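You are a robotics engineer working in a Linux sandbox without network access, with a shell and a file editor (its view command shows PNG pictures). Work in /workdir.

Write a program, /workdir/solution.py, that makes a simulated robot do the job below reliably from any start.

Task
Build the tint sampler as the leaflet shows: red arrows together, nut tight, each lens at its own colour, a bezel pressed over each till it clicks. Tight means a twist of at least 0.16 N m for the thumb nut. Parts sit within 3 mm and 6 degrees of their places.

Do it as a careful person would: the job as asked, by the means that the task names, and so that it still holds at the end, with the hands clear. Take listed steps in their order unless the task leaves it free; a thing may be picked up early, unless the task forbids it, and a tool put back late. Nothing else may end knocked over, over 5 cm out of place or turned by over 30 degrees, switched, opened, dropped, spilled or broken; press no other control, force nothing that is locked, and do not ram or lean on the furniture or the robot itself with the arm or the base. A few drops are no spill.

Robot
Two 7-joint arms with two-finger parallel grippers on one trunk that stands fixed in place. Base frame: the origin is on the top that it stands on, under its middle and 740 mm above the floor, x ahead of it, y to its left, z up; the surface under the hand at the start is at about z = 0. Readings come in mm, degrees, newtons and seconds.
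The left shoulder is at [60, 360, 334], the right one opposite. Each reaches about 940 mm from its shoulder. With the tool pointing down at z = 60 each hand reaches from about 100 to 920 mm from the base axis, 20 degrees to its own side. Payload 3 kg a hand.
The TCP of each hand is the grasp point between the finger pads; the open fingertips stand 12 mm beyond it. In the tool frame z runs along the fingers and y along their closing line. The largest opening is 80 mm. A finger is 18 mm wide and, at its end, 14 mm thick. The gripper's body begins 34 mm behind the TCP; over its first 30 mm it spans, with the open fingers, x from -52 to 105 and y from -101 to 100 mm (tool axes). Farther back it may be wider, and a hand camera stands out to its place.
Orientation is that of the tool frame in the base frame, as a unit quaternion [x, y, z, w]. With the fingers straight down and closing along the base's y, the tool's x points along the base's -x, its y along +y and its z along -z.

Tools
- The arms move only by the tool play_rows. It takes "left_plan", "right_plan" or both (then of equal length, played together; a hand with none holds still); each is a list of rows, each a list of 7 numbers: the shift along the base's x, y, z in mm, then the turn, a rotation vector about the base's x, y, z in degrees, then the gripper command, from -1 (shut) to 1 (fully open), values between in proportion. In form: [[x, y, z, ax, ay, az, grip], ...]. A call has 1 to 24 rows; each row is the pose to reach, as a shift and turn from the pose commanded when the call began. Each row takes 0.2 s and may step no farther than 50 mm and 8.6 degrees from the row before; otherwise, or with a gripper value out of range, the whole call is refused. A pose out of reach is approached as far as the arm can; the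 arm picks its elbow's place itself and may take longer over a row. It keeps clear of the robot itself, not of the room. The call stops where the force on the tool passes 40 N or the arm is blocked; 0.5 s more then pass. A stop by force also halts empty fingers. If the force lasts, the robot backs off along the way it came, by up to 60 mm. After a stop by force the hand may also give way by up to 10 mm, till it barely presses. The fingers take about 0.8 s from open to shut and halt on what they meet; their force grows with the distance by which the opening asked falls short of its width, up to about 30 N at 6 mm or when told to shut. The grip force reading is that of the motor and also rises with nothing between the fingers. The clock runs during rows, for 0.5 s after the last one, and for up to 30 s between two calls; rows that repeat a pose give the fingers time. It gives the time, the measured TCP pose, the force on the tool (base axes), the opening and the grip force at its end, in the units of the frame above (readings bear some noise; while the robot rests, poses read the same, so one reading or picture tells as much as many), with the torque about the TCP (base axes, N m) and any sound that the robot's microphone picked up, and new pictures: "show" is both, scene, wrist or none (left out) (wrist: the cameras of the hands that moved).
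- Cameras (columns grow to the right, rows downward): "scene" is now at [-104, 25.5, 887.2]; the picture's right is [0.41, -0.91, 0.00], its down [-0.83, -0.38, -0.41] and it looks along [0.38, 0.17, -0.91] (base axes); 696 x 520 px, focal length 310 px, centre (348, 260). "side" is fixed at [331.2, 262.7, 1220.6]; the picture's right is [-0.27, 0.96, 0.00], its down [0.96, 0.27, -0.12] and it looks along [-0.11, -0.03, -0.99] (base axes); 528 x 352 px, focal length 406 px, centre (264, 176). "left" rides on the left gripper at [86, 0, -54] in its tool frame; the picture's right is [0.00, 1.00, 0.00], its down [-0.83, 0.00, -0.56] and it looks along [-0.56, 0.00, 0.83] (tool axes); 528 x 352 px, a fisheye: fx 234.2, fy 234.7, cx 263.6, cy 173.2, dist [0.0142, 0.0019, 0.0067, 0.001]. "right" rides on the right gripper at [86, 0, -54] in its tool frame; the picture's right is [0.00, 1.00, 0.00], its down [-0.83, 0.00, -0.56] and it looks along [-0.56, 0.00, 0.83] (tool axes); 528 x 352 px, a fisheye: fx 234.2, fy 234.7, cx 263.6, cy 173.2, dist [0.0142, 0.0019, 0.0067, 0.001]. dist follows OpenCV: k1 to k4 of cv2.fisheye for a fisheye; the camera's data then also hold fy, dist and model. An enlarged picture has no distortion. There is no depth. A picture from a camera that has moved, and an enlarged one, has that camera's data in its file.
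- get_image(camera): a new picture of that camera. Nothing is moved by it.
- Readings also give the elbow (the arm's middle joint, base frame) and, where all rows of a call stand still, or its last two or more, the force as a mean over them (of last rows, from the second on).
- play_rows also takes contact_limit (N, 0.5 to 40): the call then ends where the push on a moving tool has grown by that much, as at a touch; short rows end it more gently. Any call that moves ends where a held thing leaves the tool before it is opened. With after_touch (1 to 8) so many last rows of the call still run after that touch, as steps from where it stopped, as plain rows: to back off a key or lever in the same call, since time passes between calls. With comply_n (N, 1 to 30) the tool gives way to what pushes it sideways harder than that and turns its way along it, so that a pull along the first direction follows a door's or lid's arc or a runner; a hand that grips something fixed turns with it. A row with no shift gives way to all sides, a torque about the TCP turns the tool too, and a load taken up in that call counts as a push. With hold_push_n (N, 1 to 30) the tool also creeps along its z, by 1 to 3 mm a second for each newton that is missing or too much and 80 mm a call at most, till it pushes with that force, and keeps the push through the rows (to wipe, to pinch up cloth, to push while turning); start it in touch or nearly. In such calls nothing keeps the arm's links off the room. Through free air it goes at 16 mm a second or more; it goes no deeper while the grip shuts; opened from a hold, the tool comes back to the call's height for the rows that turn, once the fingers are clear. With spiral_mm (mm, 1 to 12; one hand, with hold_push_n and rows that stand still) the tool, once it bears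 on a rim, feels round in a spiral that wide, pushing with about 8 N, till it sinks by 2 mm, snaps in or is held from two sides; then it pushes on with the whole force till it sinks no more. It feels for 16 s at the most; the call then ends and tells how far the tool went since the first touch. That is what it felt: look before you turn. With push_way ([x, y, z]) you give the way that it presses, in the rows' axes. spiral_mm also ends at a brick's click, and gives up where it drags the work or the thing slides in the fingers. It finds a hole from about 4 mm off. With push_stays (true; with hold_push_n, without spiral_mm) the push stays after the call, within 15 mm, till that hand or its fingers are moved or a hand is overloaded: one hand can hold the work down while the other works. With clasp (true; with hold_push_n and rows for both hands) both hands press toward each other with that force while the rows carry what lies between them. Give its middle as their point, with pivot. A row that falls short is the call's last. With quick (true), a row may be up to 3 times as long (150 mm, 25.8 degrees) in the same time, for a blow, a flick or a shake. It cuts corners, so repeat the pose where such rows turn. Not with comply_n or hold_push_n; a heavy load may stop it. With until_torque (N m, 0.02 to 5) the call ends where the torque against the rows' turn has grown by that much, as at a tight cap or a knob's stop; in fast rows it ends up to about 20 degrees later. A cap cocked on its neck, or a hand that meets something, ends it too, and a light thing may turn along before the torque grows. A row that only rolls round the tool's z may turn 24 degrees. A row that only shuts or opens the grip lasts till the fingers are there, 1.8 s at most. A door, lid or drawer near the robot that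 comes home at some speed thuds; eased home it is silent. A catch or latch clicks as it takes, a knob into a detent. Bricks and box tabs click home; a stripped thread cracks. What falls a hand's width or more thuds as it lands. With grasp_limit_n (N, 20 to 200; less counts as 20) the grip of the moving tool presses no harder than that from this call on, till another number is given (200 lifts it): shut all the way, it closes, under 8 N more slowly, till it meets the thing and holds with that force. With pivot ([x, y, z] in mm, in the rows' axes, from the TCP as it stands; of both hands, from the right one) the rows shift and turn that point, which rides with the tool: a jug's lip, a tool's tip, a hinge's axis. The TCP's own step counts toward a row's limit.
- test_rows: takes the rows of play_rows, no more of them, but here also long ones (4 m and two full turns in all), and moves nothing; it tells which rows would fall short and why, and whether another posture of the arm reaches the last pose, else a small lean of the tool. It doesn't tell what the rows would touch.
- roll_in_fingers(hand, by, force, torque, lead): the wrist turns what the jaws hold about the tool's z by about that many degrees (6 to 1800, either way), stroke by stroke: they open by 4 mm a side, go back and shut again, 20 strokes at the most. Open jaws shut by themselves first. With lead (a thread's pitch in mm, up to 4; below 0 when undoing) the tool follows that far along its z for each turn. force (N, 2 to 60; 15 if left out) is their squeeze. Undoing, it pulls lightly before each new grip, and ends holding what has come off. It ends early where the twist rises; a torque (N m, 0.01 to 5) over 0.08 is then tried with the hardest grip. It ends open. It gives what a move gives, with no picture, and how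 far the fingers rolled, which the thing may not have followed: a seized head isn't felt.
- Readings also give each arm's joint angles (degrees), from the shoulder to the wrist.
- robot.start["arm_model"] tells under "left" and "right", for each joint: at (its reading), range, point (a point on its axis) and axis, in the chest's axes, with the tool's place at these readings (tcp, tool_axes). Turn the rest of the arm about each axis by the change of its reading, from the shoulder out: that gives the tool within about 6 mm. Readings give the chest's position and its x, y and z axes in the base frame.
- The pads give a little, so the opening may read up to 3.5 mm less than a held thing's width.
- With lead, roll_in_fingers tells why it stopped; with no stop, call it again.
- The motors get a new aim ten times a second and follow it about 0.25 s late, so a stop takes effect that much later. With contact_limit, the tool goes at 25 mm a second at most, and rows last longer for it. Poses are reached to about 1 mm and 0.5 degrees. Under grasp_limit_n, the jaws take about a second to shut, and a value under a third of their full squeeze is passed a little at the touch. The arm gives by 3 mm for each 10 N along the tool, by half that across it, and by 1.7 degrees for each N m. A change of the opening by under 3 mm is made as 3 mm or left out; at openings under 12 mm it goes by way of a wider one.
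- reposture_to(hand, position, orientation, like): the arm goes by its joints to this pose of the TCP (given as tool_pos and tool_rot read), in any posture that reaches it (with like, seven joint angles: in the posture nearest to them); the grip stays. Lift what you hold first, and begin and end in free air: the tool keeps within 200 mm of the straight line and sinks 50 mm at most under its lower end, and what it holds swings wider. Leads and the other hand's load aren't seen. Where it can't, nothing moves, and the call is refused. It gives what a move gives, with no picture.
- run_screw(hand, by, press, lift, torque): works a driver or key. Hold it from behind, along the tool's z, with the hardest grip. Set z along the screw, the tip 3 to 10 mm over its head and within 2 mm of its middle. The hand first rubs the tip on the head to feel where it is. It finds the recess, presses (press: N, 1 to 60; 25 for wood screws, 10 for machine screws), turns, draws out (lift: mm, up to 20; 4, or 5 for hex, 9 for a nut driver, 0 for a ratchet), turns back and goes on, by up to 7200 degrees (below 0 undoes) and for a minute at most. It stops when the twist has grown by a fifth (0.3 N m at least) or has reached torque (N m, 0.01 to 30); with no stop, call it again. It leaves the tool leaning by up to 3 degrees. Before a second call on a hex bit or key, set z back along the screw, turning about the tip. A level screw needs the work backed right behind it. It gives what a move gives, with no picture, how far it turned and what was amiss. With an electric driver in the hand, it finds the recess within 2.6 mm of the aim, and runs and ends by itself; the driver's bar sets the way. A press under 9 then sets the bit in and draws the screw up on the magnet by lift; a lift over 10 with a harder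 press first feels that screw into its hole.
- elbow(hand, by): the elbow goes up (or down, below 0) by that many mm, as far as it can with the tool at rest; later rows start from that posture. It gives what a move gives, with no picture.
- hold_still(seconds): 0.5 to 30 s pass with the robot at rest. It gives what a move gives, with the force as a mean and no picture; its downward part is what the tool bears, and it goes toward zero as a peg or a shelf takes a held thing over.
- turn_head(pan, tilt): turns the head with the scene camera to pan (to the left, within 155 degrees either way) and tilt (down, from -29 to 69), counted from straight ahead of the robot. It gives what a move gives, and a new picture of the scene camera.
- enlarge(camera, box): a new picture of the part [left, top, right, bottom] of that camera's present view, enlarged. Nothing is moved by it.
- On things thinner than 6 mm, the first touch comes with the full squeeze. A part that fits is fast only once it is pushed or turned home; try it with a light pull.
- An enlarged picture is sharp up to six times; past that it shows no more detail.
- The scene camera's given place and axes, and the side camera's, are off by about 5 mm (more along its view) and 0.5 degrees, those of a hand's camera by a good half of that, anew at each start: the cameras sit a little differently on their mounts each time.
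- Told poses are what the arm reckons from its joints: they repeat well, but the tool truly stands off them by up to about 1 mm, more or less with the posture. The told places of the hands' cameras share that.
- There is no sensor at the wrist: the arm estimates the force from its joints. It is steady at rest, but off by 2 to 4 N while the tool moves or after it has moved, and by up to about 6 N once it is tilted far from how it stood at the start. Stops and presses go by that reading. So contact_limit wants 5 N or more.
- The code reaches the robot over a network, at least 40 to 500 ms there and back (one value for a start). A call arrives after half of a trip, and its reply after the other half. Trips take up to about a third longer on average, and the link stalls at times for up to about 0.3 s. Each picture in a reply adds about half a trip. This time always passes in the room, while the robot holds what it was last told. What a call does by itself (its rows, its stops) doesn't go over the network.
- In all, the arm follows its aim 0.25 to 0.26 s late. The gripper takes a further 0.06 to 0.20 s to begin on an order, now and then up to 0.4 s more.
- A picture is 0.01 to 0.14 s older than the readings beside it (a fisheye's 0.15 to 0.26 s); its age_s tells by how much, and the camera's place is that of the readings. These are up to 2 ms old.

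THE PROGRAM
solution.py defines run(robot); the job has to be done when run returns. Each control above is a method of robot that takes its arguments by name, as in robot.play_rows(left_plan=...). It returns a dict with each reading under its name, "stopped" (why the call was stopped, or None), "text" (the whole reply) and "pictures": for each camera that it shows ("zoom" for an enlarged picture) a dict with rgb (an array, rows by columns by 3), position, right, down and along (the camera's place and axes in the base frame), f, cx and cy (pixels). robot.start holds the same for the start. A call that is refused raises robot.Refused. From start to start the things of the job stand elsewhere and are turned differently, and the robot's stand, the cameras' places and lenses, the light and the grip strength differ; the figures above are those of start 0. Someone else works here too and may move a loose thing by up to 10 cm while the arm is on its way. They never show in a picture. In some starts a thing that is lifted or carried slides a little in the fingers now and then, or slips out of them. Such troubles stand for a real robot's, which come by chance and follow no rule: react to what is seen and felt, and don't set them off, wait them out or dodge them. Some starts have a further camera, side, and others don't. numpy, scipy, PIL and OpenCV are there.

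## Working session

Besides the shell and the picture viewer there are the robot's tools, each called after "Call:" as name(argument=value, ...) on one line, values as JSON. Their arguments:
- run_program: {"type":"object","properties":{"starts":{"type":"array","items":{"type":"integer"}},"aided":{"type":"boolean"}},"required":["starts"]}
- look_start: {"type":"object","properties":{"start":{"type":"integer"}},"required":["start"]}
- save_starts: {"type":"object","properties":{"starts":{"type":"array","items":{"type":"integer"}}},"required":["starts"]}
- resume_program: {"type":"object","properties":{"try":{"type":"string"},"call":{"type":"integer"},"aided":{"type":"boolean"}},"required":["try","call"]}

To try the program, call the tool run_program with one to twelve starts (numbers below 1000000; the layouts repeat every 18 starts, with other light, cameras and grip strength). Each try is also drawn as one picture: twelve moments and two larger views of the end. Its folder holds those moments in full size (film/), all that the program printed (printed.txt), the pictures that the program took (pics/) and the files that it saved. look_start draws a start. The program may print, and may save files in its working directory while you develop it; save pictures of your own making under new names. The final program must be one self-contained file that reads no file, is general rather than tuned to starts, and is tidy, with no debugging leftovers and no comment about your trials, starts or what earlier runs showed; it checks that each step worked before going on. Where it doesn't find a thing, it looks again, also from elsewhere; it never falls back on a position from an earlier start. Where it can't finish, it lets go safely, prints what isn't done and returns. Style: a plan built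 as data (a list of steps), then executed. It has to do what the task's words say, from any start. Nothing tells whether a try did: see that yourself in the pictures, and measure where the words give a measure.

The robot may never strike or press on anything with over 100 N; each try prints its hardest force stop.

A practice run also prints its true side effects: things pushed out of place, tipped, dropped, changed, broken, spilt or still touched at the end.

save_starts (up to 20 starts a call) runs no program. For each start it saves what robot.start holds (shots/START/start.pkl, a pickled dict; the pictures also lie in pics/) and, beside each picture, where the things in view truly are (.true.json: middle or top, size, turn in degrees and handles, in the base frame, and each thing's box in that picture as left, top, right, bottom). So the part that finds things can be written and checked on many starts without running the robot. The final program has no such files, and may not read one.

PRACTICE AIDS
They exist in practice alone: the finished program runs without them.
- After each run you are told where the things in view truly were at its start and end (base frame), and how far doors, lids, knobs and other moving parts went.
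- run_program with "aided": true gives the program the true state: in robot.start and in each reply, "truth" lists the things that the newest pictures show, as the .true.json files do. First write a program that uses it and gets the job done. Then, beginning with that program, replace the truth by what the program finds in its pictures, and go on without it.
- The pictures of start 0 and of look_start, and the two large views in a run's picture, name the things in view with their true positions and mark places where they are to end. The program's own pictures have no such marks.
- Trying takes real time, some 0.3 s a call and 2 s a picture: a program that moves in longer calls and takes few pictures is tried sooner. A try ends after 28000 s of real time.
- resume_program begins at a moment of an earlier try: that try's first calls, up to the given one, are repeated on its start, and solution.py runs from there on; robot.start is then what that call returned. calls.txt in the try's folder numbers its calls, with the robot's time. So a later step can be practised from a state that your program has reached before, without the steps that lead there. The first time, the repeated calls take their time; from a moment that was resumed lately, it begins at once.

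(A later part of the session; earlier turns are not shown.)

```bash
cd /workdir && cat src/e_arm.py src/f_hand.py
```

```text
# ---------------------------------------------------------------- the arms

TIP = 11.5  # from the grasp point to the fingertips
FULL_OPENING = 80.0
HOVER = 90.0  # the height of the grasp point from which a hand goes straight down
ROW_SHIFT, ROW_TURN, ROW_ROLL, ROWS = 40.0, 8.0, 23.0, 24
ROW_DESCENT = 7.0  # slow enough for a stop by force to come in time
STRETCHED, FOLDED = 35.0, 172.0  # the elbow's readings at which the arm is nearly straight and nearly shut


def hover(lean):
    """A tool that leans back needs more room under it."""
    return HOVER - 0.8 * min(lean, 0)


def spin(axis, degrees):
    """Rotation matrices about one axis by each of the angles."""
    cross = np.cross(np.eye(3), axis)
    a = np.radians(degrees)[:, None, None]
    return np.eye(3) + np.sin(a) * cross + (1 - np.cos(a)) * (cross @ cross)


def angle_between(a, b):
    return np.arccos(np.clip(unit(a) @ unit(b), -1, 1))


class Chain:
    """An arm's kinematics, for many postures at once.

    The wrist sits to one side of the tool's axis. Its swing round that axis, which is 0 with the wrist
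    between the tool and the shoulder, picks one of the postures that reach a pose.
    """

    def __init__(self, model, chest):
        self.zero, self.range = np.array(model["at"]), np.array(model["range"])
        self.range[3] = STRETCHED, FOLDED
        self.points = chest(model["point"])
        self.axes = unit(np.array(model["axis"]) @ chest.R.T)
        self.tool = chest @ Pose(model["tcp"], Rotation.from_matrix(np.transpose(model["tool_axes"])).as_matrix())
        self.shoulder, _, upper_end, elbow, wrist = self.points[:5]
        down = self.tool.R[:, 2]
        self.drop = (self.tool.p - wrist) @ down
        aside = self.tool.p - wrist - self.drop * down
        self.offset = np.linalg.norm(aside)
        self.bones = np.linalg.norm([elbow - self.shoulder, wrist - elbow], axis=1)
        hinge = np.cross(upper_end - self.shoulder, elbow - upper_end)
        senses = np.array([UP, hinge, upper_end - self.shoulder, hinge, wrist - elbow, np.cross(aside, down), down])
        self.directions = np.vstack([self.axes * np.sign(dot(self.axes, senses)), self.tool.R[:, 0]])
        self.bends = angle_between(self.directions[2], elbow - self.shoulder), \
            angle_between(self.directions[4], wrist - elbow)

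    def forward(self, postures):
        """The joints' points and directions, and the tool's place and axes."""
        R, p = np.tile(np.eye(3), (len(postures), 1, 1)), np.zeros((len(postures), 3))
        points, directions = [], []
        for point, axis, direction, change in zip(self.points, self.axes, self.directions, (postures - self.zero).T):
            points.append(R @ point + p)
            directions.append(R @ direction)
            R = R @ spin(axis, change)
            p = points[-1] - R @ point
        return np.stack(points, 1), np.stack(directions, 1), R @ self.tool.p + p, R @ self.tool.R

    def solve(self, places, yaws, swings=0.0, flips=1.0, lean=0.0):
        """The postures that point the tool down, or at a lean, at these places; NaN where there is none.

        A flip of -1 gives the same place of the elbow with the shoulder turned the other way round.
        """
        places, yaws, swings = np.broadcast_arrays(np.atleast_2d(places), np.c_[yaws], np.c_[swings])
        tool = tool_axes(yaws[:, 0], lean)
        down = tool[:, :, 2]
        flange = places - self.drop * down - self.shoulder
        across = (heading(bearing(flange) + swings[:, 0] + 90)[:, None] @ tool_axes(yaws[:, 0]) @ tool.transpose(0, 2, 1))[:, 0]
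        span = flange - self.offset * np.cross(down, across)
        length, along = np.linalg.norm(span, axis=1, keepdims=True), unit(span)
        upper, lower = self.bones
        with np.errstate(invalid="ignore", divide="ignore"):
            rise = np.arccos((upper ** 2 + length ** 2 - lower ** 2) / (2 * upper * length)) + self.bends[0]
            fall = np.arccos((lower ** 2 + length ** 2 - upper ** 2) / (2 * lower * length)) + self.bends[1]
            side = unit(across - dot(across, along) * along)
            out = dot(along, across) / np.tan(fall) / dot(side, across)
            top = np.cross(along, side)
            elbow = out * side + np.sqrt(1 - out ** 2) * top * np.sign(top[:, 2:])
        upper_arm, hinge = np.cos(rise) * along + np.sin(rise) * elbow, np.cross(elbow, along)
        pitch = unit(np.cross(UP, upper_arm))
        wanted = [pitch * np.sign(dot(pitch, hinge)) * np.c_[flips], upper_arm, hinge,
                  np.cos(fall) * along - np.sin(fall) * elbow, across, down, tool[:, :, 0]]
        R, changes = np.tile(np.eye(3), (len(places), 1, 1)), []
        for axis, direction, want in zip(self.axes, self.directions[1:], wanted):
            have = R @ direction
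            changes.append(np.degrees(np.arctan2(dot(R @ axis, np.cross(have, want)), dot(have, want)))[:, 0])
            R = R @ spin(axis, changes[-1])
        middle = self.range.mean(1)
        return middle + wrap(self.zero + np.transpose(changes) - middle)

    def slack(self, postures):
        """How far the tightest joint is from its end; joints that turn far in a short move count for less.

        With the elbow out to one side, the forearm meets the shoulder before the elbow is shut.
        """
        above, below = postures - self.range[:, 0], self.range[:, 1] - postures
        below[:, 3] = 2 * (below[:, 3] - 7.5 * np.sin(np.radians(postures[:, 2])) ** 4)
        return np.nan_to_num(np.minimum(above, below) / [5, 2, 5, 1, 2, 1, 2], nan=-90.0).min(1)


# ---------------------------------------------------------------- the hands

MOUNT = Pose([86.2, 0.0, -53.8], turn([0, -34.22, 0]) @ [[0, -1, 0], [1, 0, 0], [0, 0, 1]])
SHUT = 0.0
# A parked arm points outward, with its shoulder's housing turned out of the other hand's way.
BERTH = np.array([-135.0, 14.0, 48.0, 106.0, -11.0, 64.0, -84.0])


class Setback(Exception):
    """Something went wrong that another try may mend."""


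class Refusal(Setback):
    """The robot would not do a call; nothing has moved."""


class Link:
    """The robot, with its newest readings and the snaps and pops of catches that it has heard."""

    def __init__(self, robot):
        self.robot, self.readings, self.sounds = robot, robot.start, []

    def __call__(self, control, **arguments):
        try:
            reply = getattr(self.robot, control)(**arguments)
        except self.robot.Refused as refusal:
            raise Refusal(f"{control} was refused: {refusal}") from None
        if "left_tool_pos" in reply:
            self.readings = reply
        self.sounds += re.findall("snap|pop", str(reply.get("heard")))
        return reply

    def clicked(self, since):
        """Whether a catch has taken, and not let go again, after so many sounds."""
        return self.sounds[since:][-1:] == ["snap"]

    def enlarged(self, name, whole, pixels):
        """An enlarged view of the square round these pixels of a camera's whole view."""
        low, high = np.clip(pixels.min(0), 0, whole.size), np.clip(pixels.max(0), 0, whole.size)
        half = np.clip((high - low).max() / 2, whole.size[0] / 12, whole.size[1] / 2)
        middle = np.clip((low + high) / 2, half, whole.size - half)
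        box = [int(round(edge)) for edge in (*(middle - half), *(middle + half))]
        return View(self("enlarge", camera=name, box=box)["pictures"]["zoom"], whole.camera)


def pad_shape(width):
    """The borders of the black finger pads, in the tool frame."""
    borders = [([8.64, 9.33, -6.0], [8.64, 9.33, 7.5]), ([7.0, 8.25, -6.55], [-7.5, 8.25, -6.55]),
               ([8.64, 2.5, 8.5], [8.64, 7.5, 8.5]), ([-8.64, 2.5, -6.55], [-8.64, 7.5, -6.55])]
    edges = [line(*(np.add(ends, [0, width / 2, 0]) * [1, side, 1])) for ends in borders for side in (-1, 1)]
    return Shape(joined(edges), [], width / 2, 0.0)


class Hand:
    """One arm with its gripper and camera. Its aim is the pose that the tool would take in free air."""

    def __init__(self, link, side):
        start = link.robot.start
        self.link, self.side, self.lens = link, side, start["pictures"][side]
        self.chain = Chain(start["arm_model"][side], Pose(start["chest position"], np.transpose(start["chest axes"])))
        self.outward = np.sign(self.chain.shoulder[1])
        self.berth = self.chain.forward(BERTH[None])[2][0]
        self.mount, self.aim, self.opening = MOUNT, self.pose, FULL_OPENING
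        self.load = self.hold = None  # the thing in the fingers, and its pose in the tool frame
        self.taken = self.posture  # the posture that it last went to by its joints
        self.failures = []  # the postures at both ends of each move that it did not make
        self.cramped = False  # whether the arm has got in its own way since it last went by its joints

    def reading(self, name):
        return np.array(self.link.readings[f"{self.side}_{name}"], float)

    @property
    def pose(self):
        return Pose(self.reading("tool_pos"), Rotation.from_quat(self.reading("tool_rot")).as_matrix())

    @property
    def yaw(self):
        return float(bearing(self.pose.R[:, 1])) - 90

    @property
    def lean(self):
        return -5 * round(np.degrees(np.arcsin(np.clip(self.pose.R[2, 0], -1, 1))) / 5)

    @property
    def posture(self):
        return self.reading("joint angles")

    @property
    def width(self):
        return float(self.reading("width"))

    @property
    def parked(self):
        return apart(self.pose.p, self.berth) < 20

    def failed(self, goals, start=None):
        """How often the arm has failed to get to postures like these, or to get there from one like the start."""
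        def like(these, that):
            return np.abs(these - that)[..., :6].max(-1) < 10

        return sum(like(goals, b) * (start is None or like(start, a)) for a, b in self.failures)

    def at(self, place):
        """The tool at a place, turned as it is now."""
        return Pose(place, tool_axes(self.yaw, self.lean))

    def play(self, poses, **options):
        """Plays one row for each pose."""
        grip = 2 * self.opening / FULL_OPENING - 1
        rows = [[*(pose.p - self.aim.p), *turn_of(pose.R @ self.aim.R.T), grip] for pose in poses]
        reply = self.link("play_rows", **{f"{self.side}_plan": np.round(rows, 3).tolist()}, **options)
        self.aim = self.pose if reply["stopped"] else poses[-1]
        if "near the robot" in str(reply["stopped"]):
            self.failures.append((self.posture, self.taken))
            self.cramped = True
        return reply

    def follow(self, poses, **options):
        """Plays any number of poses, and returns why it was stopped, if it was."""
        stops = (self.play(poses[first:first + ROWS], **options)["stopped"] for first in range(0, len(poses), ROWS))
        return next(filter(None, stops), None)

    def way(self, goal, step=ROW_SHIFT):
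        """Poses along the straight way to the goal."""
        start = self.aim
        shift, spin_by = goal.p - start.p, turn_of(goal.R @ start.R.T)
        count = int(max(np.linalg.norm(shift) / step, np.linalg.norm(spin_by) / ROW_TURN)) + 1
        return [start.turned(spin_by * share).shifted(shift * share) for share in np.arange(1, count + 1) / count]

    def move(self, goal, **options):
        """Goes straight to a pose in free air."""
        step = ROW_DESCENT if goal.p[2] < self.aim.p[2] - 5 else ROW_SHIFT
        for _ in range(3):
            stopped = self.follow(self.way(goal, step) + [goal], **options)
            if stopped:
                raise Setback(f"the {self.side} hand stopped: {stopped}")
            self.aim = self.pose
            if np.linalg.norm(self.aim.p - goal.p) < 1.0:
                return
        if np.linalg.norm(self.aim.p - goal.p) > 3.0:
            raise Setback(f"the {self.side} hand fell short of its goal")

    def lower(self, goal, feel=25.0):
        """Goes down to a pose, feeling its way over the last stretch; False if it met something."""
        feel += 20.0 * bool(self.lean)
        if self.aim.p[2] > goal.p[2] + feel + 3:
            self.move(goal.shifted(feel * UP))
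        return not self.follow(self.way(goal, 2.5) + [goal], contact_limit=7)

    def rise(self, height=None):
        """Goes up. An arm that has got in its own way unfolds as it rises, or else goes back by its joints."""
        climb, cramped = (height or hover(self.lean)) - self.pose.p[2], self.cramped
        away = 0.6 * cramped * heading(bearing(self.pose.p - self.chain.shoulder))
        try:
            if climb > 3:
                self.move(self.pose.shifted(climb * (UP + away)))
        except Setback:
            if not cramped:
                raise
            self.take_posture(self.taken)

    def rock_down(self, goal, high, low):
        """Goes from one height over a pose to another, rocking so that a held part finds its way in.

        Returns how far above the pose the tool ends.
        """
        rocks = 4.0 * np.sin(0.4 * np.pi * np.arange(21)) * (0.6 if self.load.kind == "wheel" else 1.0)
        rows = [goal.turned(rock * UP).shifted(z * UP) for rock, z in zip(rocks, np.linspace(high, low, len(rocks)))]
        self.play(rows, contact_limit=16)
        return self.pose.p[2] - goal.p[2]

    def screw(self, angle, pitch=PITCH, step=ROW_ROLL, **options):
        """Turns clockwise, and sinks as a thread of this pitch does."""
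        turns = np.linspace(0, angle, int(angle / step) + 2)[1:]
        return self.play([self.aim.turned(-by * UP).shifted(-pitch * by / 360 * UP) for by in turns], **options)

    def grip(self, opening):
        if opening != self.opening:
            self.opening = opening
            self.play([self.aim])

    def take_posture(self, posture, splits=3):
        """Goes by the joints to a posture; in shorter legs if the robot refuses the whole way."""
        points, _, place, axes = self.chain.forward(posture[None])
        try:
            reply = self.link("reposture_to", hand=self.side, position=place[0].tolist(), like=posture.tolist(),
                              orientation=Rotation.from_matrix(axes[0]).as_quat().tolist())
        except Refusal:
            if not splits:
                raise
            self.take_posture((self.posture + posture) / 2, splits - 1)
            return self.take_posture(posture, splits - 1)
        self.aim, self.taken, self.cramped = self.pose, posture, False
        if reply["stopped"] or np.linalg.norm(self.reading("elbow") - points[0, 3]) > 60:
            raise Setback(f"the {self.side} arm did not reach its posture: {reply['stopped']}")

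    def look(self, points=None):
        """The camera's view, enlarged round the points if there are any, with the hand masked."""
        tool = self.pose
        if points is None:
            view = View(self.link("get_image", camera=self.side)["pictures"][self.side], tool @ self.mount)
        else:
            whole = View(self.lens, tool @ self.mount)
            view = self.link.enlarged(self.side, whole, whole.project(points))
        for side in (-1, 1):
            outward = np.array([1, side, 1])
            pad = grid([-9.5, 9.5], self.width / 2 + np.array([-0.5, 15.0]), [-7.0, 10.0])
            root = grid([-12.0, 12.0], self.width / 2 + np.array([10.0, 30.0]), [-36.0])
            view.hide(tool(pad * outward))
            view.hide(tool(np.vstack([pad[pad[:, 2] < 0], root]) * outward))
        for y in range(-120, 120, 20):
            view.hide(tool(grid([-25.0, 25.0], [y, y + 20], [-32.0, -60.0])))
        return view

    def calibrate(self):
        """Finds where the camera truly sits from its picture of the open fingers."""
        shape, whole = pad_shape(self.width), View(self.lens, MOUNT)
        view = self.link.enlarged(self.side, whole, whole.project(1.2 * shape.outline.points))
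        fit = view.locate(shape, Pose([0, 0, 0]), np.array([3.0, 3.0, 3.0, 0.05, 0.05, 0.05]))
        if fit.support > 0.6:
            self.mount = fit.pose.inverse() @ MOUNT
        return fit.support > 0.6
```

```bash
cd /workdir && cat src/g_room.py src/h_stock.py
```

```text
# ---------------------------------------------------------------- keeping clear

ALL_YAWS = np.arange(0.0, 360.0, 15.0)
SWINGS = [-150, -135, -120, -45, -30, 0, 30, 45, 120, 135, 150]
LEANS = (15, 20)  # so far the tool may lean to reach a part that lies close to a pedestal
BINS, BINS_TOP, WALL = 110.0, 220.0, 200.0  # the bins and the bench's back wall begin so far behind the leaflet
LOWEST_WRIST = 115.0
SHYNESS = 45.0  # the robot refuses to bring one arm nearer than this to the other
# The head's mast and an arm's pedestal as posts: x, y, radius, top. The pedestal includes the robot's own margin.
MAST = [(0, 0, 55, 105), (38, 0, 34, 105), (-10, 0, 32, 300), (-50, 0, 50, 900)]
PEDESTAL = np.array([(-60, 0, 96, 125), (-80, 0, 85, 140), (0, 0, 98, 334)])
# The gripper, its camera and the wrist as balls in the tool frame: x, y, z, radius.
GRIPPER = np.vstack([grid([-18, 22], [-89, -45, 0, 45, 89], [-46, -85], [13]), grid([0], [0], [-135, -200, -255], [48]),
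                     [[-36, 0, -56, 17], [36, 0, -56, 22], [62, 0, -56, 20], [86, 0, -58, 24]]])
FINGER = np.vstack([grid([-5, 5], [4, 10], [7.5], [4.5]), [[0, 8, -6, 11], [0, 17, -24, 14]]])

Stance = namedtuple("Stance", "merit posture hand")


def best_of(options):
    return max(options, key=lambda option: option[0])


def tool_balls(opening, load=None, hold=None):
    """Balls round the hand and what it holds, in the tool frame."""
    finger = FINGER + [0, opening / 2, 0, 0]
    balls = [GRIPPER, finger, finger * [1, -1, 1, 1]]
    if load:
        rim = (SHAPES[load].radius - 5) * heading(np.arange(0, 360, 15 if load == "wheel" else 60)) + 5 * UP
        balls.append(np.column_stack([hold(rim), np.full(len(rim), 5.0)]))
    return np.vstack(balls)


def arm_balls(chain, postures, tool):
    """Balls round an arm, as centres and radii: one set for the upper arm and one for all beyond the elbow."""
    points, directions, place, axes = chain.forward(postures)
    shoulder, upper_end, elbow, wrist = (points[:, joint] for joint in (0, 2, 3, 4))
    upper = [shoulder + share * (upper_end - shoulder) for share in (0.3, 0.55, 0.8)]
    upper += [joint + side * 62 * directions[:, k] for joint, k in ((shoulder, 1), (elbow, 3)) for side in (-1, 1)]
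    fore = [wrist - back * directions[:, 4] for back in (0, 80, 160, 240)]
    fore += [wrist + side * 45 * directions[:, 5] for side in (-1, 1)]
    hand = tool[:, :3] @ axes.transpose(0, 2, 1) + place[:, None]
    return (np.stack(upper, 1), np.full(len(upper), 60.0)), \
        (np.concatenate([np.stack(fore, 1), hand], 1), np.concatenate([np.full(len(fore), 50.0), tool[:, 3]]))


def gap(these, those):
    """The least distance between two sets of balls, for each posture."""
    return (np.linalg.norm(these[0][:, :, None] - those[0][:, None], axis=-1) - these[1][:, None] - those[1]).min((1, 2))


class Room:
    """What stands on the table, and postures and routes that keep the arms clear of it."""

    def __init__(self, hands):
        self.hands, self.things, self.leaflet = hands, [], None
        self.snags = []  # places where a finger met something unseen
        self.whim, self.chance = 0.0, np.random.default_rng(0)  # after setbacks, a whim varies the stances and the margins

    def other(self, hand):
        return next(other for other in self.hands if other is not hand)

    def posts(self, but=None):
        """Upright cylinders round all that is in the way: x, y, radius, top."""
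        held = [but, *(hand.load for hand in self.hands)]
        table = (0, 0, 5000, 0 if self.leaflet else LEAFLET_HEIGHT)
        standing = [post for thing in self.things if thing.pose and thing not in held for post in thing.posts]
        pedestals = [post + [*hand.chain.shoulder[:2], -20 * self.whim, 0] for hand in self.hands for post in PEDESTAL]
        return np.array([table, *MAST, *pedestals, *self.snags, *standing], float)

    def clearance(self, hand, postures, tool, posts):
        """How far the arm keeps from everything, for each posture."""
        upper, outer = arm_balls(hand.chain, postures, tool)
        centres, radii = outer
        aside = apart(centres[:, :, None], posts) - posts[:, 2]
        above = centres[:, :, None, 2] - posts[:, 3]
        distance = np.where((aside > 0) & (above > 0), np.hypot(aside, above), np.maximum(aside, above))
        distance = distance.min(2, initial=1000.0)
        if self.leaflet:
            x, y, z = np.moveaxis(self.leaflet.inverse()(centres), -1, 0)
            face = (z * LEAFLET_DEPTH - x * LEAFLET_HEIGHT) / np.hypot(LEAFLET_DEPTH, LEAFLET_HEIGHT)
            outside = np.max([face, -x, np.abs(y) - LEAFLET_WIDTH / 2, z - LEAFLET_HEIGHT], 0)
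            rear = self.leaflet.p[0] + np.where((y > 0) & (z < BINS_TOP), BINS, WALL)
            distance = np.min([distance, outside - 8, rear - centres[..., 0]], 0)
        own = upper[0][:, :5], upper[1][:5]
        parked = arm_balls(self.other(hand).chain, BERTH[None], GRIPPER)[0]
        return np.min([(distance - radii).min(1), gap(outer, own), gap(outer, parked) - SHYNESS], 0)

    def merits(self, hand, place, opening, yaws, lean=0.0):
        """For each yaw and each way to hold the arm, the posture over a place and its merit for going down there.

        The merit grows with the slack of the joints and with the clearance, and is negative where there is none.
        """
        posts, tool = self.posts(), tool_balls(opening)
        posts = posts[(apart(posts, place) > posts[:, 2]) & (apart(posts, place) < posts[:, 2] + 330)]
        yaw, swing, flip = grid(yaws, SWINGS, [1, -1]).T
        heights = max(hover(lean), place[2]), place[2]
        high, low = (hand.chain.solve([*place[:2], z], yaw, swing, flip, lean) for z in heights)
        slack = np.minimum(hand.chain.slack(high), hand.chain.slack(low))
        merit = np.full(len(yaw), -100.0)
        fit = (slack > (2.0 if lean else 3.5)) & (hand.chain.forward(low)[0][:, 4, 2] > LOWEST_WRIST)
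        if fit.any():
            clear = np.minimum(*(self.clearance(hand, postures[fit], tool, posts) for postures in (high, low)))
            ease = np.minimum(slack[fit], 15) + 0.3 * np.minimum(clear, 30) + np.minimum(clear, 8)
            ease -= 0.3 * np.abs(swing[fit]) ** 0.5 + 2.0 * (flip[fit] < 0)
            ease *= 1 - self.whim * self.chance.random(fit.sum())
            merit[fit] = np.where(clear > 1, np.maximum(ease, 0.1) * 0.2 ** hand.failed(high[fit]), clear - 2)
        merit -= 3e-4 * np.nan_to_num(np.abs(high - hand.posture).max(1)) * merit.clip(0)
        return merit.reshape(len(yaws), -1), high.reshape(len(yaws), -1, 7)

    def stances(self, hand, place, opening, yaws=ALL_YAWS, lean=0.0):
        """The best stance over a place for each yaw."""
        merits, postures = self.merits(hand, place, opening, yaws, lean)
        return [Stance(merits[k, best], postures[k, best], hand) for k, best in enumerate(merits.argmax(1))]

    def stance(self, hands, place, opening, yaws=ALL_YAWS, lean=0.0):
        """The best stance of these hands over a place; an arm that is out already is preferred."""
        options = [best_of(self.stances(hand, place, opening, yaws, lean)) for hand in hands]
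        return max(options, key=lambda stance: stance.merit * (1 if stance.hand.parked else 2))

    def swivel(self, hand, place, opening):
        """The stance over a place from which the hand can turn clockwise for long, and that angle."""
        merits, postures = self.merits(hand, place, opening, ALL_YAWS)
        ahead = np.minimum.accumulate([np.roll(merits, k, 0) for k in range(len(ALL_YAWS) - 1)])
        scores = ahead * np.linspace(0, 1, len(ahead))[:, None, None]
        steps, *start = np.unravel_index(scores.argmax(), scores.shape)
        return Stance(scores.max(), postures[tuple(start)], hand), ALL_YAWS[steps]

    def route(self, hand, goal, margin):
        """Postures up to the goal, between which the arm can go straight by its joints; None if there are none."""
        chain, start, posts = hand.chain, hand.posture, self.posts()
        tool = tool_balls(hand.width, hand.load and hand.load.kind, hand.hold)
        at_ends = self.clearance(hand, np.array([start, goal]), tool, posts)

        def free(a, b):
            shares = np.linspace(0, 1, 4 + int(np.abs(b - a).max() / 4))[:, None]
            postures = a + shares * (b - a)
            places = chain.forward(postures)[2]
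            strays = np.linalg.norm(places - places[0] - shares * (places[-1] - places[0]), axis=1).max()
            if strays > 160 or places[:, 2].min() < min(places[0, 2], places[-1, 2]) - 35 or hand.failed(b, a):
                return False
            from_ends = np.abs(postures[:, None] - [start, goal]).max(2)
            needed = np.minimum((at_ends - 4 + 0.02 * margin * from_ends).min(1), margin)
            return (self.clearance(hand, postures, tool, posts) > needed).all()

        def cost(*postures):
            """A short way is best, and a low one with a load."""
            height = chain.forward(np.array(postures))[2][:, 2].max() if hand.load else 0.0
            return np.linalg.norm(np.diff(postures, axis=0), axis=1).sum() + 0.7 * height

        if free(start, goal):
            return [goal]
        ends = chain.forward(np.array([start, goal]))[2] - chain.shoulder
        reaches = [min(*apart(ends), 230), 260, 340, 420, 560]
        share, reach, height, swing = grid(np.linspace(0, 1, 5), reaches, [130, 200, 320], SWINGS).T
        places = reach[:, None] * heading(np.interp(share, [0, 1], bearing(ends))) + chain.shoulder * [1, 1, 0]
        vias = chain.solve(places + height[:, None] * UP, 0.0, swing)
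        vias[:, 6] = np.interp(share, [0, 1], [start[6], goal[6]])
        vias = vias[(chain.slack(vias) > 3.5) & (hand.failed(vias) == 0)]
        vias = sorted(vias[self.clearance(hand, vias, tool, posts) > margin], key=lambda via: cost(start, via, goal))
        firsts, lasts = [], []
        for via in vias:
            first, last = free(start, via), free(via, goal)
            if first and last:
                return [via, goal]
            firsts += [via] * int(first)
            lasts += [via] * int(last)
        pairs = sorted(((a, b) for a in firsts[:40] for b in lasts[:40]), key=lambda pair: cost(start, *pair, goal))
        return next(([a, b, goal] for a, b in pairs if free(a, b)), None)

    def go(self, hand, goal):
        """Takes an arm to a posture. A move that fails is avoided from then on, and one that is refused is undone."""
        if np.abs(goal - hand.posture).max() < 0.5:
            return
        route = self.route(hand, goal, 25.0) or self.route(hand, goal, 10.0)
        for posture in route or [goal]:
            start = hand.posture
            hand.failures.append((start, posture))
            if not route:
                raise Setback(f"there is no clear route for the {hand.side} arm")
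            try:
                hand.take_posture(posture)
            except Refusal:
                hand.take_posture(start)
                raise
            hand.failures.pop()

    def park(self, hand):
        """Puts an arm away at its own side."""
        if not hand.parked:
            self.go(hand, BERTH)

    def travel(self, stance):
        """Takes one arm to a stance, with the other one out of the way."""
        if stance.merit <= 0:
            raise Setback(f"the {stance.hand.side} hand has no room there")
        self.park(self.other(stance.hand))
        self.go(stance.hand, stance.posture)
        return stance.hand


# ---------------------------------------------------------------- taking stock

TILES, TILE_REACH = grid([100, 500], [-600, -200, 200, 600], [0]), 200.0
# Places and yaws from which the left hand looks round when the head's camera isn't enough; the right one mirrors them.
LOOKOUTS = [([430, 640, 400], -150), ([420, 130, 400], 180), ([150, 760, 400], -120)]
OVERLOOK = 300.0  # from this height a hand's camera sees all of the sampler
SURE, REMEMBERED = 0.64, 0.56  # merits: of a sighting that ends the search, and of the place where a thing last was
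AT_SEAT = 7.0  # a part that lies nearer than this to its seat is worked into it where it lies


class Stock:
    """Knows where the parts are, and looks for them when that is in doubt."""

    def __init__(self, link, room):
        self.link, self.room = link, room
        self.foot, self.wheel, self.nut = Thing("foot"), Thing("wheel"), Thing("nut")
        self.lenses = {colour: Thing("lens", colour) for colour in TINTS}
        self.bezels = [Thing("bezel") for _ in POCKETS]
        self.parts = [self.foot, self.wheel, self.nut, *self.bezels, *self.lenses.values()]
        room.things += self.parts
        self.in_doubt = True
        self.drift = np.zeros(3)  # by how much the head's camera misplaces things
        self.decoys = []  # the kinds and places at which a close look found nothing
        self.overview = self.mat = self.bare = None

    def loose(self, kind):
        return [thing for thing in self.parts if thing.kind == kind and (thing.seat is None or kind == "foot")]

    def floor(self, place):
        """The height of the surface that a small part would lie on at a place."""
        on_wheel = self.wheel.seat is not None and apart(place, self.wheel.pose.p) < WHEEL_RADIUS
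        return (FOOT_TOP + PLATE) * on_wheel

    def may_lie(self, view, thing, pose):
        """Whether a small part can be at a pose in a view: it rests on something, and has its own colour there."""
        if thing.kind not in SMALL:
            return True
        shape, fitted = SHAPES[thing.kind], [part for part in self.parts if part.seat]
        place = middle(shape, pose)
        under = [post[3] for part in fitted for post in part.posts if apart(place, post) < post[2] + shape.radius]
        taken = any(part.kind == thing.kind and apart(place, part.pose.p) < AT_SEAT for part in fitted)
        if taken or not self.floor(place) - 4.5 < underside(shape, pose) < max([PEG_TOP, *under]) + 4.5:
            return False
        if thing.kind == "lens" and self.floor(place):
            if apart(place, self.wheel.pose.p) < HUB_RADIUS or empty_pocket(view, pose) \
                    or tint_misfits(view, pose)[thing.colour] > 0.08:
                return False
        return credible(view, thing.kind, pose)

    def views(self, whole, enlarge):
        """Enlarged views, with their centres, of the tiles and the large parts that a camera sees."""
        border = leaflet_border(10)
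        leaflet = self.room.leaflet(np.vstack([border, border * [1, 1, 0]]))
        whole.hide(leaflet)
        large = [found.pose.p for kind in ("foot", "wheel") if self.loose(kind)
                 for found in matches(whole, SHAPES[kind], FROM_AFAR[kind][0], [300, 0], 750)[:1]]
        for centre, reach in [(centre, 30.0) for centre in large] + [(tile, TILE_REACH) for tile in TILES]:
            pixels = whole.project(centre + grid(*[np.linspace(-reach, reach, 5)] * 2, [0]))
            if whole.shows(pixels).mean() > 0.4 and (whole.fisheye is None or whole.scale(centre) > 0.3):
                margin = reach + (35 if reach == TILE_REACH else FOOT_RADIUS)
                view = enlarge(centre + grid([-margin, margin], [-margin, margin], [0]))
                view.hide(leaflet)
                yield view, centre, reach

    def head_views(self):
        for hand in self.room.hands:
            self.room.park(hand)
        for pan, tilt in ((0, 62), (15, 55), (-15, 55)):
            picture = self.link("turn_head", pan=pan, tilt=tilt)["pictures"]["scene"]
            whole = View(picture, told_camera(picture).shifted(self.drift))
            leaflet = find_leaflet(whole)
            if leaflet.support > 0.4:
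                self.room.leaflet, self.overview = leaflet.pose, whole
                return self.views(whole, lambda points: self.link.enlarged("scene", whole, whole.project(points)))
        raise Setback("the leaflet is nowhere to be seen")

    def rounds(self):
        """The views of a search, one standpoint after another; first those on the leaflet's side of the bench."""
        yield self.head_views(), True
        for place, yaw in LOOKOUTS:
            for hand in sorted(self.room.hands, key=lambda hand: -hand.outward * self.room.leaflet.p[1]):
                with suppress(Setback):
                    posture = hand.chain.solve(np.multiply(place, [1, hand.outward, 1]), yaw * hand.outward)[0]
                    self.room.travel(Stance(1, posture, hand)).grip(FULL_OPENING)
                    yield self.views(hand.look(), hand.look), False

    def inspect_sampler(self):
        """Sightings, from straight above, of the mounted sampler and of loose parts that lie on it or beside it."""
        hand = self.room.travel(self.room.stance(self.room.hands, self.foot.pose(OVERLOOK * UP), FULL_OPENING))
        hand.grip(FULL_OPENING)
        view = hand.look(envelope(self.foot.pose, FOOT_RADIUS + 60, FOOT_TOP))
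        foot = pinpoint(view, self.foot, 45, self.may_lie)
        if foot is None:
            return []
        self.move_sampler(foot.shifted(FOOT_TOP * UP))
        self.refit_sampler(view, (-3, 0, 3))
        white = ring_colour(view, foot, [117, 120, 123], FOOT_TOP).min()
        vacant = [pocket for pocket in self.wheel.pose(POCKETS)
                  if ring_colour(view, Pose(pocket), [4, 8], 0).min() > 0.8 * white]
        strays = [found for kind in SMALL if self.loose(kind) for height in (0, FOOT_TOP + RIM_TOP)
                  for found in sightings(view, kind, foot(height * UP), FOOT_RADIUS + 40)
                  if (apart(found.pose.p, foot.p) < FOOT_RADIUS) == (height > 0)
                  and any(self.may_lie(view, thing, found.pose) for thing in self.loose(kind))
                  and not (kind == "lens" and any(apart(found.pose.p, pocket) < AT_SEAT for pocket in vacant))]
        return [Sighting("foot", self.foot.pose, 2.0), *strays]

    def merit(self, thing, found):
        """How well a sighting suits a thing, by its support, its colour and what is known of its place."""
        stayed = bool(thing.pose and apart(thing.pose.p, found.pose.p) < 25)
        misled = sum(kind == thing.kind and apart(place, found.pose.p) < 20 for kind, place in self.decoys)
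        return found.support + 0.05 * stayed - 0.15 * misled - min(3 * found.misfits.get(thing.colour, 0), 0.3)

    def likeliest(self, sighted):
        """Shares the sightings out among the loose things; where a thing last was counts as a weak sighting."""
        remembered = [Sighting(kind, thing.pose, REMEMBERED, thing.rough, {other: other != thing.colour for other in TINTS})
                      for kind in FROM_AFAR for thing in self.loose(kind) if thing.pose]
        distinct, shares = [], {}
        for found in sorted(sighted, key=lambda found: (list(FROM_AFAR).index(found.kind), -found.support)) + remembered:
            if not any(explained_by(found, other) for other in distinct):
                distinct.append(found)
        for kind in FROM_AFAR:
            things, options = self.loose(kind), [found for found in distinct if found.kind == kind]
            merits = np.reshape([self.merit(thing, found) for thing in things for found in options], (len(things), len(options)))
            shares.update({things[row]: options[column] for row, column in zip(*linear_sum_assignment(merits, True))})
        return shares

    def survey(self):
        """Looks for the loose parts from one standpoint after another, till all are clearly seen."""
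        wanted = [thing for kind in FROM_AFAR for thing in self.loose(kind)]
        sighted = self.inspect_sampler() if self.wheel.seat else []
        for views, rough in self.rounds():
            sighted += [found for view, centre, reach in views for kind in FROM_AFAR if self.loose(kind)
                        for found in sightings(view, kind, centre, reach, rough, fallen=self.mat is not None)]
            shares = self.likeliest(sighted)
            if all(thing in shares and self.merit(thing, shares[thing]) > SURE for thing in wanted):
                break
        missing = [thing.name for thing in wanted if not thing.pose and thing not in shares]
        if missing:
            raise Setback("not found: " + ", ".join(missing))
        for thing, found in shares.items():
            if not thing.seat:
                thing.pose, thing.rough = found.pose, found.rough
            elif apart(thing.pose.p, found.pose.p) > 6 or abs(wrap(thing.pose.yaw - found.pose.yaw)) > 5:
                self.move_sampler(found.pose.shifted(FOOT_TOP * UP))
        if self.mat is None:
            self.note_fixtures()
        self.bare, self.in_doubt = bare_places(self.overview, self.mat), False

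    def note_fixtures(self):
        """Notes the pegs that the lenses lie on, and the colour of the mat."""
        for lens in self.lenses.values():
            self.room.things.append(Thing("peg", pose=level(lens.pose.p * [1, 1, 0])))
            self.room.things[-1].rough = lens.rough
        self.mat = np.nanmedian([ring_colour(self.overview, bezel.pose, [36, 40], 0) for bezel in self.bezels], 0)

    def correct(self, thing, pose):
        """Takes a close sighting over. What the head's camera saw along with the thing is off by as much."""
        if thing.rough and abs(pose.p[2] - thing.pose.p[2]) < 5:
            error = (pose.p - thing.pose.p) * [1, 1, 0]
            self.drift += error
            self.room.leaflet = self.room.leaflet.shifted(error)
            for other in self.room.things:
                other.pose = other.pose.shifted(error * other.rough)
        thing.pose, thing.rough = pose, False

    def check_tint(self, lens, view):
        """If a lens proves to have the colour of another loose one, the two were mixed up."""
        misfits = tint_misfits(view, lens.pose)
        other = min(self.loose("lens"), key=lambda other: misfits[other.colour] - 0.01 * (other is lens))
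        if other is not lens:
            lens.pose, lens.rough, other.pose, other.rough = other.pose, other.rough, lens.pose, lens.rough
            raise Setback(f"this is the {other.name}")

    def miss(self, thing):
        """From afar the grey lens doesn't show on the grey wheel, so the close looks for it go round the wheel."""
        self.in_doubt = True
        self.decoys.append((thing.kind, thing.pose.p))
        if thing.colour == "grey" and self.floor(thing.pose.p):
            thing.pose = thing.pose.turned(45 * UP, self.wheel.pose.p)
        raise Setback(f"the {thing.name} is not where it was")

    def fit(self, thing, seat):
        thing.seat, thing.pose, thing.rough = seat, self.wheel.pose @ seat, False

    def move_sampler(self, wheel):
        for thing in self.parts:
            thing.pose = wheel @ thing.seat if thing.seat else thing.pose

    def refit_sampler(self, view, turns=(0,)):
        """Finds the mounted wheel anew in a close view; it may have turned by about one of these angles."""
        covered = [apart(POCKETS, bezel.seat.p).argmin() for bezel in self.bezels if bezel.seat]
        shape, spread = wheel_shape(covered, bool(self.nut.seat)), np.array([3, 3, 0.8, 0.1, 0.1, 1.5])
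        guesses = [level([*self.wheel.pose.p[:2], FOOT_TOP], self.wheel.pose.yaw + by) for by in turns]
        fit = max((view.locate(shape, guess, spread) for guess in guesses), key=lambda fit: fit.support)
        if fit.support < 0.42:
            self.miss(self.wheel)
        self.move_sampler(level(fit.pose.p, fit.pose.yaw))
```

```bash
cd /workdir && cat src/i_handle.py
```

```text
# ---------------------------------------------------------------- handling parts

# How each kind is held: the opening on the way down, the reading with it in the fingers, and the height of the
# grasp point over its underside.
Grip = namedtuple("Grip", "wide width height")
GRIPS = {"wheel": Grip(50.0, 33.0, 20.0), "nut": Grip(44.0, 28.8, 16.0),
         "lens": Grip(52.0, 37.9, 12.3), "bezel": Grip(65.0, 50.9, 14.3)}
ASKEW = 4.0  # a part that leans more than this in the fingers is laid down and taken again
LEANING = 8.0  # a part that leans more than this rests on something with one side
TUMBLED = 50.0  # a part that leans more than this has to be turned over
TIPS_BACK = 74.0  # let go with less lean than this, a part tips onto its underside
# For each lean with which a part may be let go, how low the grasp point can get over the table.
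LOWEST = {0: TIP + 0.5, 15: TIP + 2.8, 20: TIP + 3.5, -30: TIP + 4.5, -60: 25.0, -90: 57.0}
SPARE = 3.5  # a part is still gripped from this much higher up
SEARCH = 35.0  # how far from its expected place a close look seeks a thing


def grips(hand, kind):
    return abs(hand.width - GRIPS[kind].width) < 3.0


def lies_at(thing, seat):
    return apart(thing.pose.p, seat.p) < AT_SEAT and thing.pose.tilt < 25


def grasp_point(kind, pose):
    """Where the grasp point goes for a part that lies so; the fingers reach lower on one that leans."""
    shape = SHAPES[kind]
    if kind == "wheel":
        return pose(GRIPS[kind].height * UP)
    return middle(shape, pose) + (GRIPS[kind].height - shape.height / 2 - np.interp(slant(pose), [10, 35], [0, 5])) * UP


def grasp_yaws(pose, step=15.0):
    """A part that leans is taken at the ends of its level diameter."""
    if slant(pose) <= LEANING:
        return np.arange(0.0, 360.0, step)
    return bearing(pose.R[:, 2]) + grid([0, 180], [-8, 0, 8]).sum(1)


def release(hold, lean):
    """The lean with which to let go of a part, so that it lies or tips right side up, and whether it will."""
    tilts = {option: (Pose([0, 0, 0], tool_axes(0.0, option)) @ hold).tilt for option in LOWEST}
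    best = min(tilts, key=lambda option: (np.clip(tilts[option], 35, TIPS_BACK), option != lean))
    return best, tilts[best] < TIPS_BACK


class Handler:
    """Picks parts up, carries them and lets them go."""

    def __init__(self, room, stock):
        self.room, self.stock, self.hands = room, stock, room.hands
        self.blind = []  # the places and the hand's yaws at which a close look found nothing

    def look_at(self, hand, thing):
        shape = SHAPES[thing.kind]
        return hand.look(None if shape.radius > 100 else envelope(level(thing.pose.p), shape.radius + SEARCH, shape.height))

    def sight(self, hand, thing):
        """Finds exactly how a thing under the hand lies, and returns the view."""
        view, upturned = self.look_at(hand, thing), thing.pose.tilt > 90
        pose = pinpoint(view, thing, SEARCH, self.stock.may_lie)
        if pose is None:
            self.blind.append((thing.pose.p, hand.yaw))
            self.stock.miss(thing)
        self.stock.correct(thing, pose)
        if thing.kind == "lens" and not self.on_sampler(thing):
            self.stock.check_tint(thing, view)
        if thing.kind == "lens" and upturned:  # from here a lens looks the same either side up
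            thing.pose = overturned(SHAPES["lens"], pose)
        return view

    def visit(self, thing, yaws=ALL_YAWS):
        """Brings an open hand over a thing, and returns the hand."""
        hand = self.room.travel(self.room.stance(self.hands, [*thing.pose.p[:2], HOVER], FULL_OPENING, yaws))
        hand.grip(FULL_OPENING)
        return hand

    def on_sampler(self, thing):
        return apart(thing.pose.p, self.stock.foot.pose.p) < FOOT_RADIUS and thing is not self.stock.foot

    def spare(self, thing):
        """How far above the usual height the fingers may stop, on whatever a fallen part lies on or leans on."""
        return SPARE * (thing.kind in SMALL and (self.on_sampler(thing) or slant(thing.pose) > LEANING))

    def reaches(self, kind, seat):
        """How well the better hand gets a part to a seat, at either of two yaws that lie next to each other."""
        place, opening = grasp_point(kind, seat), GRIPS[kind].wide
        merits = [[stance.merit for stance in self.room.stances(hand, place, opening)] for hand in self.hands]
        return np.reshape(merits, (2, -1, 2)).max(1).min(1).max()

    def takes(self, thing, hand, yaws, lean=0.0):
        """The stances from which a hand takes a thing at these yaws; a side from which it didn't show is shunned."""
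        place = grasp_point(thing.kind, thing.pose) + self.spare(thing) * UP
        blind = np.array([yaw for where, yaw in self.blind if apart(where, place) < SEARCH])
        stances = self.room.stances(hand, place, GRIPS[thing.kind].wide, yaws, lean)
        return [stance._replace(merit=stance.merit * 0.2 ** np.sum(np.abs(wrap(blind - yaw)) < 100))
                for stance, yaw in zip(stances, yaws)]

    def shifting(self, thing, pose):
        """The best stance for taking a thing that lies so, only to lay it down again right side up."""
        options, hands = [], [hand for hand in self.hands if thing.kind in SMALL or self.has_spot(hand, thing)]
        for lean in (0, *LEANS) if thing.kind in SMALL else (0,):
            yaws = grasp_yaws(pose, 5.0 if lean else 15.0)
            rights = [release(Pose([0, 0, 0], axes).inverse() @ pose, lean)[1] for axes in tool_axes(yaws, lean)]
            weights = np.where(rights, 1.0, 0.03) * (0.3 if lean else 1.0)
            options += [(weight * take.merit, take) for hand in hands or self.hands
                        for weight, take in zip(weights, self.takes(thing, hand, yaws, lean))]
        return best_of(options)[1]

    def choose(self, things, seat):
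        """The thing, and the stance over it, from which a hand best brings it to a seat; also whether it can."""
        kind, room = things[0].kind, self.room
        goal, opening = grasp_point(kind, seat), GRIPS[kind].wide
        puts = {hand: room.stances(hand, goal, opening) for hand in self.hands}
        options = []
        for thing in things:
            easiest, yaws = 0.0, grasp_yaws(thing.pose)
            for hand in self.hands if thing.pose.tilt < TUMBLED else ():
                takes = self.takes(thing, hand, yaws)
                ends = [best_of(puts[hand])] * len(takes)
                if kind == "wheel":
                    ends = room.stances(hand, goal, opening, yaws + seat.yaw - thing.pose.yaw)
                for take, put in zip(takes, ends):
                    if take.merit > 0 and put.merit > 0:
                        both = min(take.merit, put.merit) + 0.1 * (take.merit + put.merit)
                        options.append((both * (1 if hand.parked else 1.6), thing, take, True))
                        easiest = max(easiest, take.merit)
            if easiest < 5:
                take = self.shifting(thing, thing.pose)
                options.append((0.15 * take.merit, thing, take, False))
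        return best_of(options)[1:]

    def reach_down(self, hand, thing):
        """Lowers the open fingers round a thing. On the sampler they feel their way as far down as they get."""
        x, y, z = grasp_point(thing.kind, thing.pose) - 0.12 * hand.lean * heading(hand.yaw)
        z, spare = max(z, LOWEST[hand.lean]), self.spare(thing)
        if not hand.lower(hand.at([x, y, z - spare * self.on_sampler(thing)])) and hand.pose.p[2] > z + spare + 0.5:
            for side in (-1, 1):
                x, y, z = hand.pose([0, side * (hand.width / 2 + 7), TIP])
                self.room.snags = self.room.snags[-3:] + [(x, y, 3.0, z + 2)]
            raise Setback(f"the fingers met something beside the {thing.name}")

    def pick(self, thing, stance, seat=None):
        """Takes a thing that lies under the stance and lifts it, unless it is at its seat already."""
        hand, tilt = self.room.travel(stance), thing.pose.tilt
        hand.grip(GRIPS[thing.kind].wide)
        view = self.sight(hand, thing)
        if seat and lies_at(thing, seat):
            raise Setback(f"the {thing.name} lies at its seat")
        if abs(thing.pose.tilt - tilt) > TUMBLED or np.abs(wrap(grasp_yaws(thing.pose) - hand.yaw)).min() > 8:
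            raise Setback(f"the {thing.name} has to be taken another way")
        self.reach_down(hand, thing)
        hand.grip(SHUT)
        if not grips(hand, thing.kind):
            self.stock.miss(thing)
        pose = thing.pose if thing.kind == "wheel" else thing.pose @ level([0, 0, 0], hand.yaw - thing.pose.yaw)
        hand.hold = hand.pose.inverse() @ pose
        if pose.p[2] < 3:
            thing.rest = pose.p * [1, 1, 0]
        if self.on_sampler(thing):
            hand.move(hand.aim.shifted(10 * UP), contact_limit=9)
        hand.load = thing
        hand.rise()
        self.check_load(hand)
        return view

    def note_loss(self, hand):
        """If the load has left the fingers, it has to be looked for."""
        if hand.load and not grips(hand, hand.load.kind):
            hand.load.pose = level([*hand.pose.p[:2], self.stock.floor(hand.pose.p)], hand.load.pose.yaw)
            hand.load, self.stock.in_doubt = None, True

    def check_load(self, hand):
        name = hand.load.name
        self.note_loss(hand)
        if not hand.load:
            raise Setback(f"the {name} slipped out of the fingers")

    def right_side_up(self, hand):
        """Checks a held lens that has been off its peg, and notes if it is upside down."""
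        if hand.load.kind != "lens" or abs(hand.load.pose.p[2] - PEG_TOP) < 4:
            return True
        view = hand.look(envelope(hand.pose @ hand.hold, LENS_RADIUS + 2, LENS_EDGE + 1.5))
        self.refit_hold(hand, view)
        if shows_chamfer(view, hand.pose @ hand.hold):
            hand.hold = overturned(SHAPES["lens"], hand.hold)
        return (hand.pose @ hand.hold).tilt < 90

    def fetch(self, things, seat):
        """Gets one of the things into a hand that can bring it to the seat, by way of the mat if need be."""
        for _ in range(5):
            thing, stance, direct = self.choose(things, seat)
            view = self.pick(thing, stance, seat)
            if direct and thing.pose.tilt < ASKEW and self.right_side_up(stance.hand):
                return stance.hand, view
            self.lay_down(stance.hand)
            things = [thing]
        raise Setback(f"no hand can bring the {thing.name} to its place")

    def over(self, hand, seat, yaws=ALL_YAWS):
        """The best stance from which a hand sets its load on a seat."""
        return self.room.stance([hand], grasp_point(hand.load.kind, seat), GRIPS[hand.load.kind].wide, yaws)

    def carry(self, stance):
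        self.check_load(self.room.travel(stance))

    def refit_hold(self, hand, view):
        """Finds how the load sits in the fingers, and masks it in the view."""
        shape = SHAPES[hand.load.kind]
        spread = [2, 2, 1, 1, 1, 2] if hand.load.kind == "wheel" else [1.8, 0.8, 1, 1, 2.5, 0.1]
        fit = view.locate(shape, hand.pose @ hand.hold, np.array(spread))
        if fit.support > 0.5:
            hand.hold = hand.pose.inverse() @ fit.pose
        if fit.support < 0.5 or fit.pose.tilt > ASKEW:
            raise Setback(f"the {hand.load.name} has shifted in the fingers")
        view.hide(envelope(fit.pose, shape.radius + 2, shape.height + 1))

    def goal(self, hand, seat):
        """The tool's pose with the load at its seat; a round part keeps its yaw."""
        yaw = seat.yaw if hand.load.kind == "wheel" else (hand.pose @ hand.hold).yaw
        return level(seat.p, yaw) @ hand.hold.inverse()

    def line_up(self, stance, seat, height):
        """Holds the load this high over a seat on the wheel, looks at both, and returns the tool's goal."""
        hand, wheel, shape = stance.hand, self.stock.wheel, SHAPES[stance.hand.load.kind]
        self.carry(stance)
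        hand.move(self.goal(hand, wheel.pose @ seat).shifted(height * UP))
        view = hand.look(np.vstack([envelope(hand.pose @ hand.hold, shape.radius + 5, shape.height), envelope(wheel.pose @ seat, 50, 0)]))
        self.check_load(hand)
        self.refit_hold(hand, view)
        self.stock.refit_sampler(view)
        return self.goal(hand, wheel.pose @ seat)

    def let_go(self, hand):
        """Opens the fingers and takes the hand up."""
        if hand.load:
            hand.load.pose, hand.load = hand.pose @ hand.hold, None
        if hand.opening == SHUT:
            hand.grip(round(hand.width + 10))
        hand.rise()

    def spots(self, thing, roomy):
        """Free places of the mat for a thing, each with a worth up to 1 that falls with less room than roomy."""
        (places, bare), posts, radius = self.stock.bare, self.room.posts(thing)[1:], SHAPES[thing.kind].radius
        room = np.minimum(bare, (apart(places[:, None], posts) - posts[:, 2]).min(1))
        free = (room > radius + 35) & ~(places[:, :2] % 40).any(1)
        spots = list(zip(places[free], room[free]))
        if thing.rest is not None and (apart(thing.rest, posts) - posts[:, 2]).min() > radius:
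            spots.append((thing.rest, radius))
        return [(place, min(room / roomy, 1) ** 2) for place, room in spots]

    def has_spot(self, hand, thing):
        wide, _, height = GRIPS[thing.kind]
        return any(self.room.stance([hand], place + height * UP, wide).merit > 0 for place, _ in self.spots(thing, 1))

    def lay_down(self, hand):
        """Lays the load on a bare place of the mat, where both hands reach it if there is such a place.

        The hand leans back as far as it takes for a tumbled load to tip onto its underside.
        """
        thing, (lean, rights) = hand.load, release(hand.hold, hand.lean)
        shape, grip = SHAPES[thing.kind], GRIPS[thing.kind]
        height = 1.2 + max(-underside(shape, Pose([0, 0, 0], tool_axes(0.0, lean)) @ hand.hold), LOWEST[lean])
        spots = self.spots(thing, 100 if lean < 0 else 1)
        if not spots:
            raise Setback(f"there is no room to lay the {thing.name} down")
        options, ample, taker = [], 26 if lean < 0 else 18, hand if lean < 0 else self.room.other(hand)
        for place, worth in sorted(spots, key=lambda spot: apart(spot[0], hand.pose.p)):
            put = self.room.stance([hand], place + height * UP, grip.wide, lean=lean)
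            take = self.room.stance([taker], place + grip.height * UP, grip.wide)
            options.append((worth * min(put.merit, ample) * np.clip(take.merit / 18, 0.1, 1), put))
            if options[-1][0] == ample:
                break
        self.carry(best_of(options)[1])
        hand.lower(Pose([*hand.aim.p[:2], height], hand.aim.R))
        self.let_go(hand)
        lying = level(middle(shape, thing.pose) * [1, 1, 0], thing.pose.yaw)
        thing.pose = lying if rights else overturned(shape, lying)

    def free_hands(self):
        """Leaves both hands empty and at least at their hovering height."""
        for hand in self.hands:
            self.note_loss(hand)
            if hand.load:
                hand.rise()
                self.lay_down(hand)
            self.let_go(hand)
```

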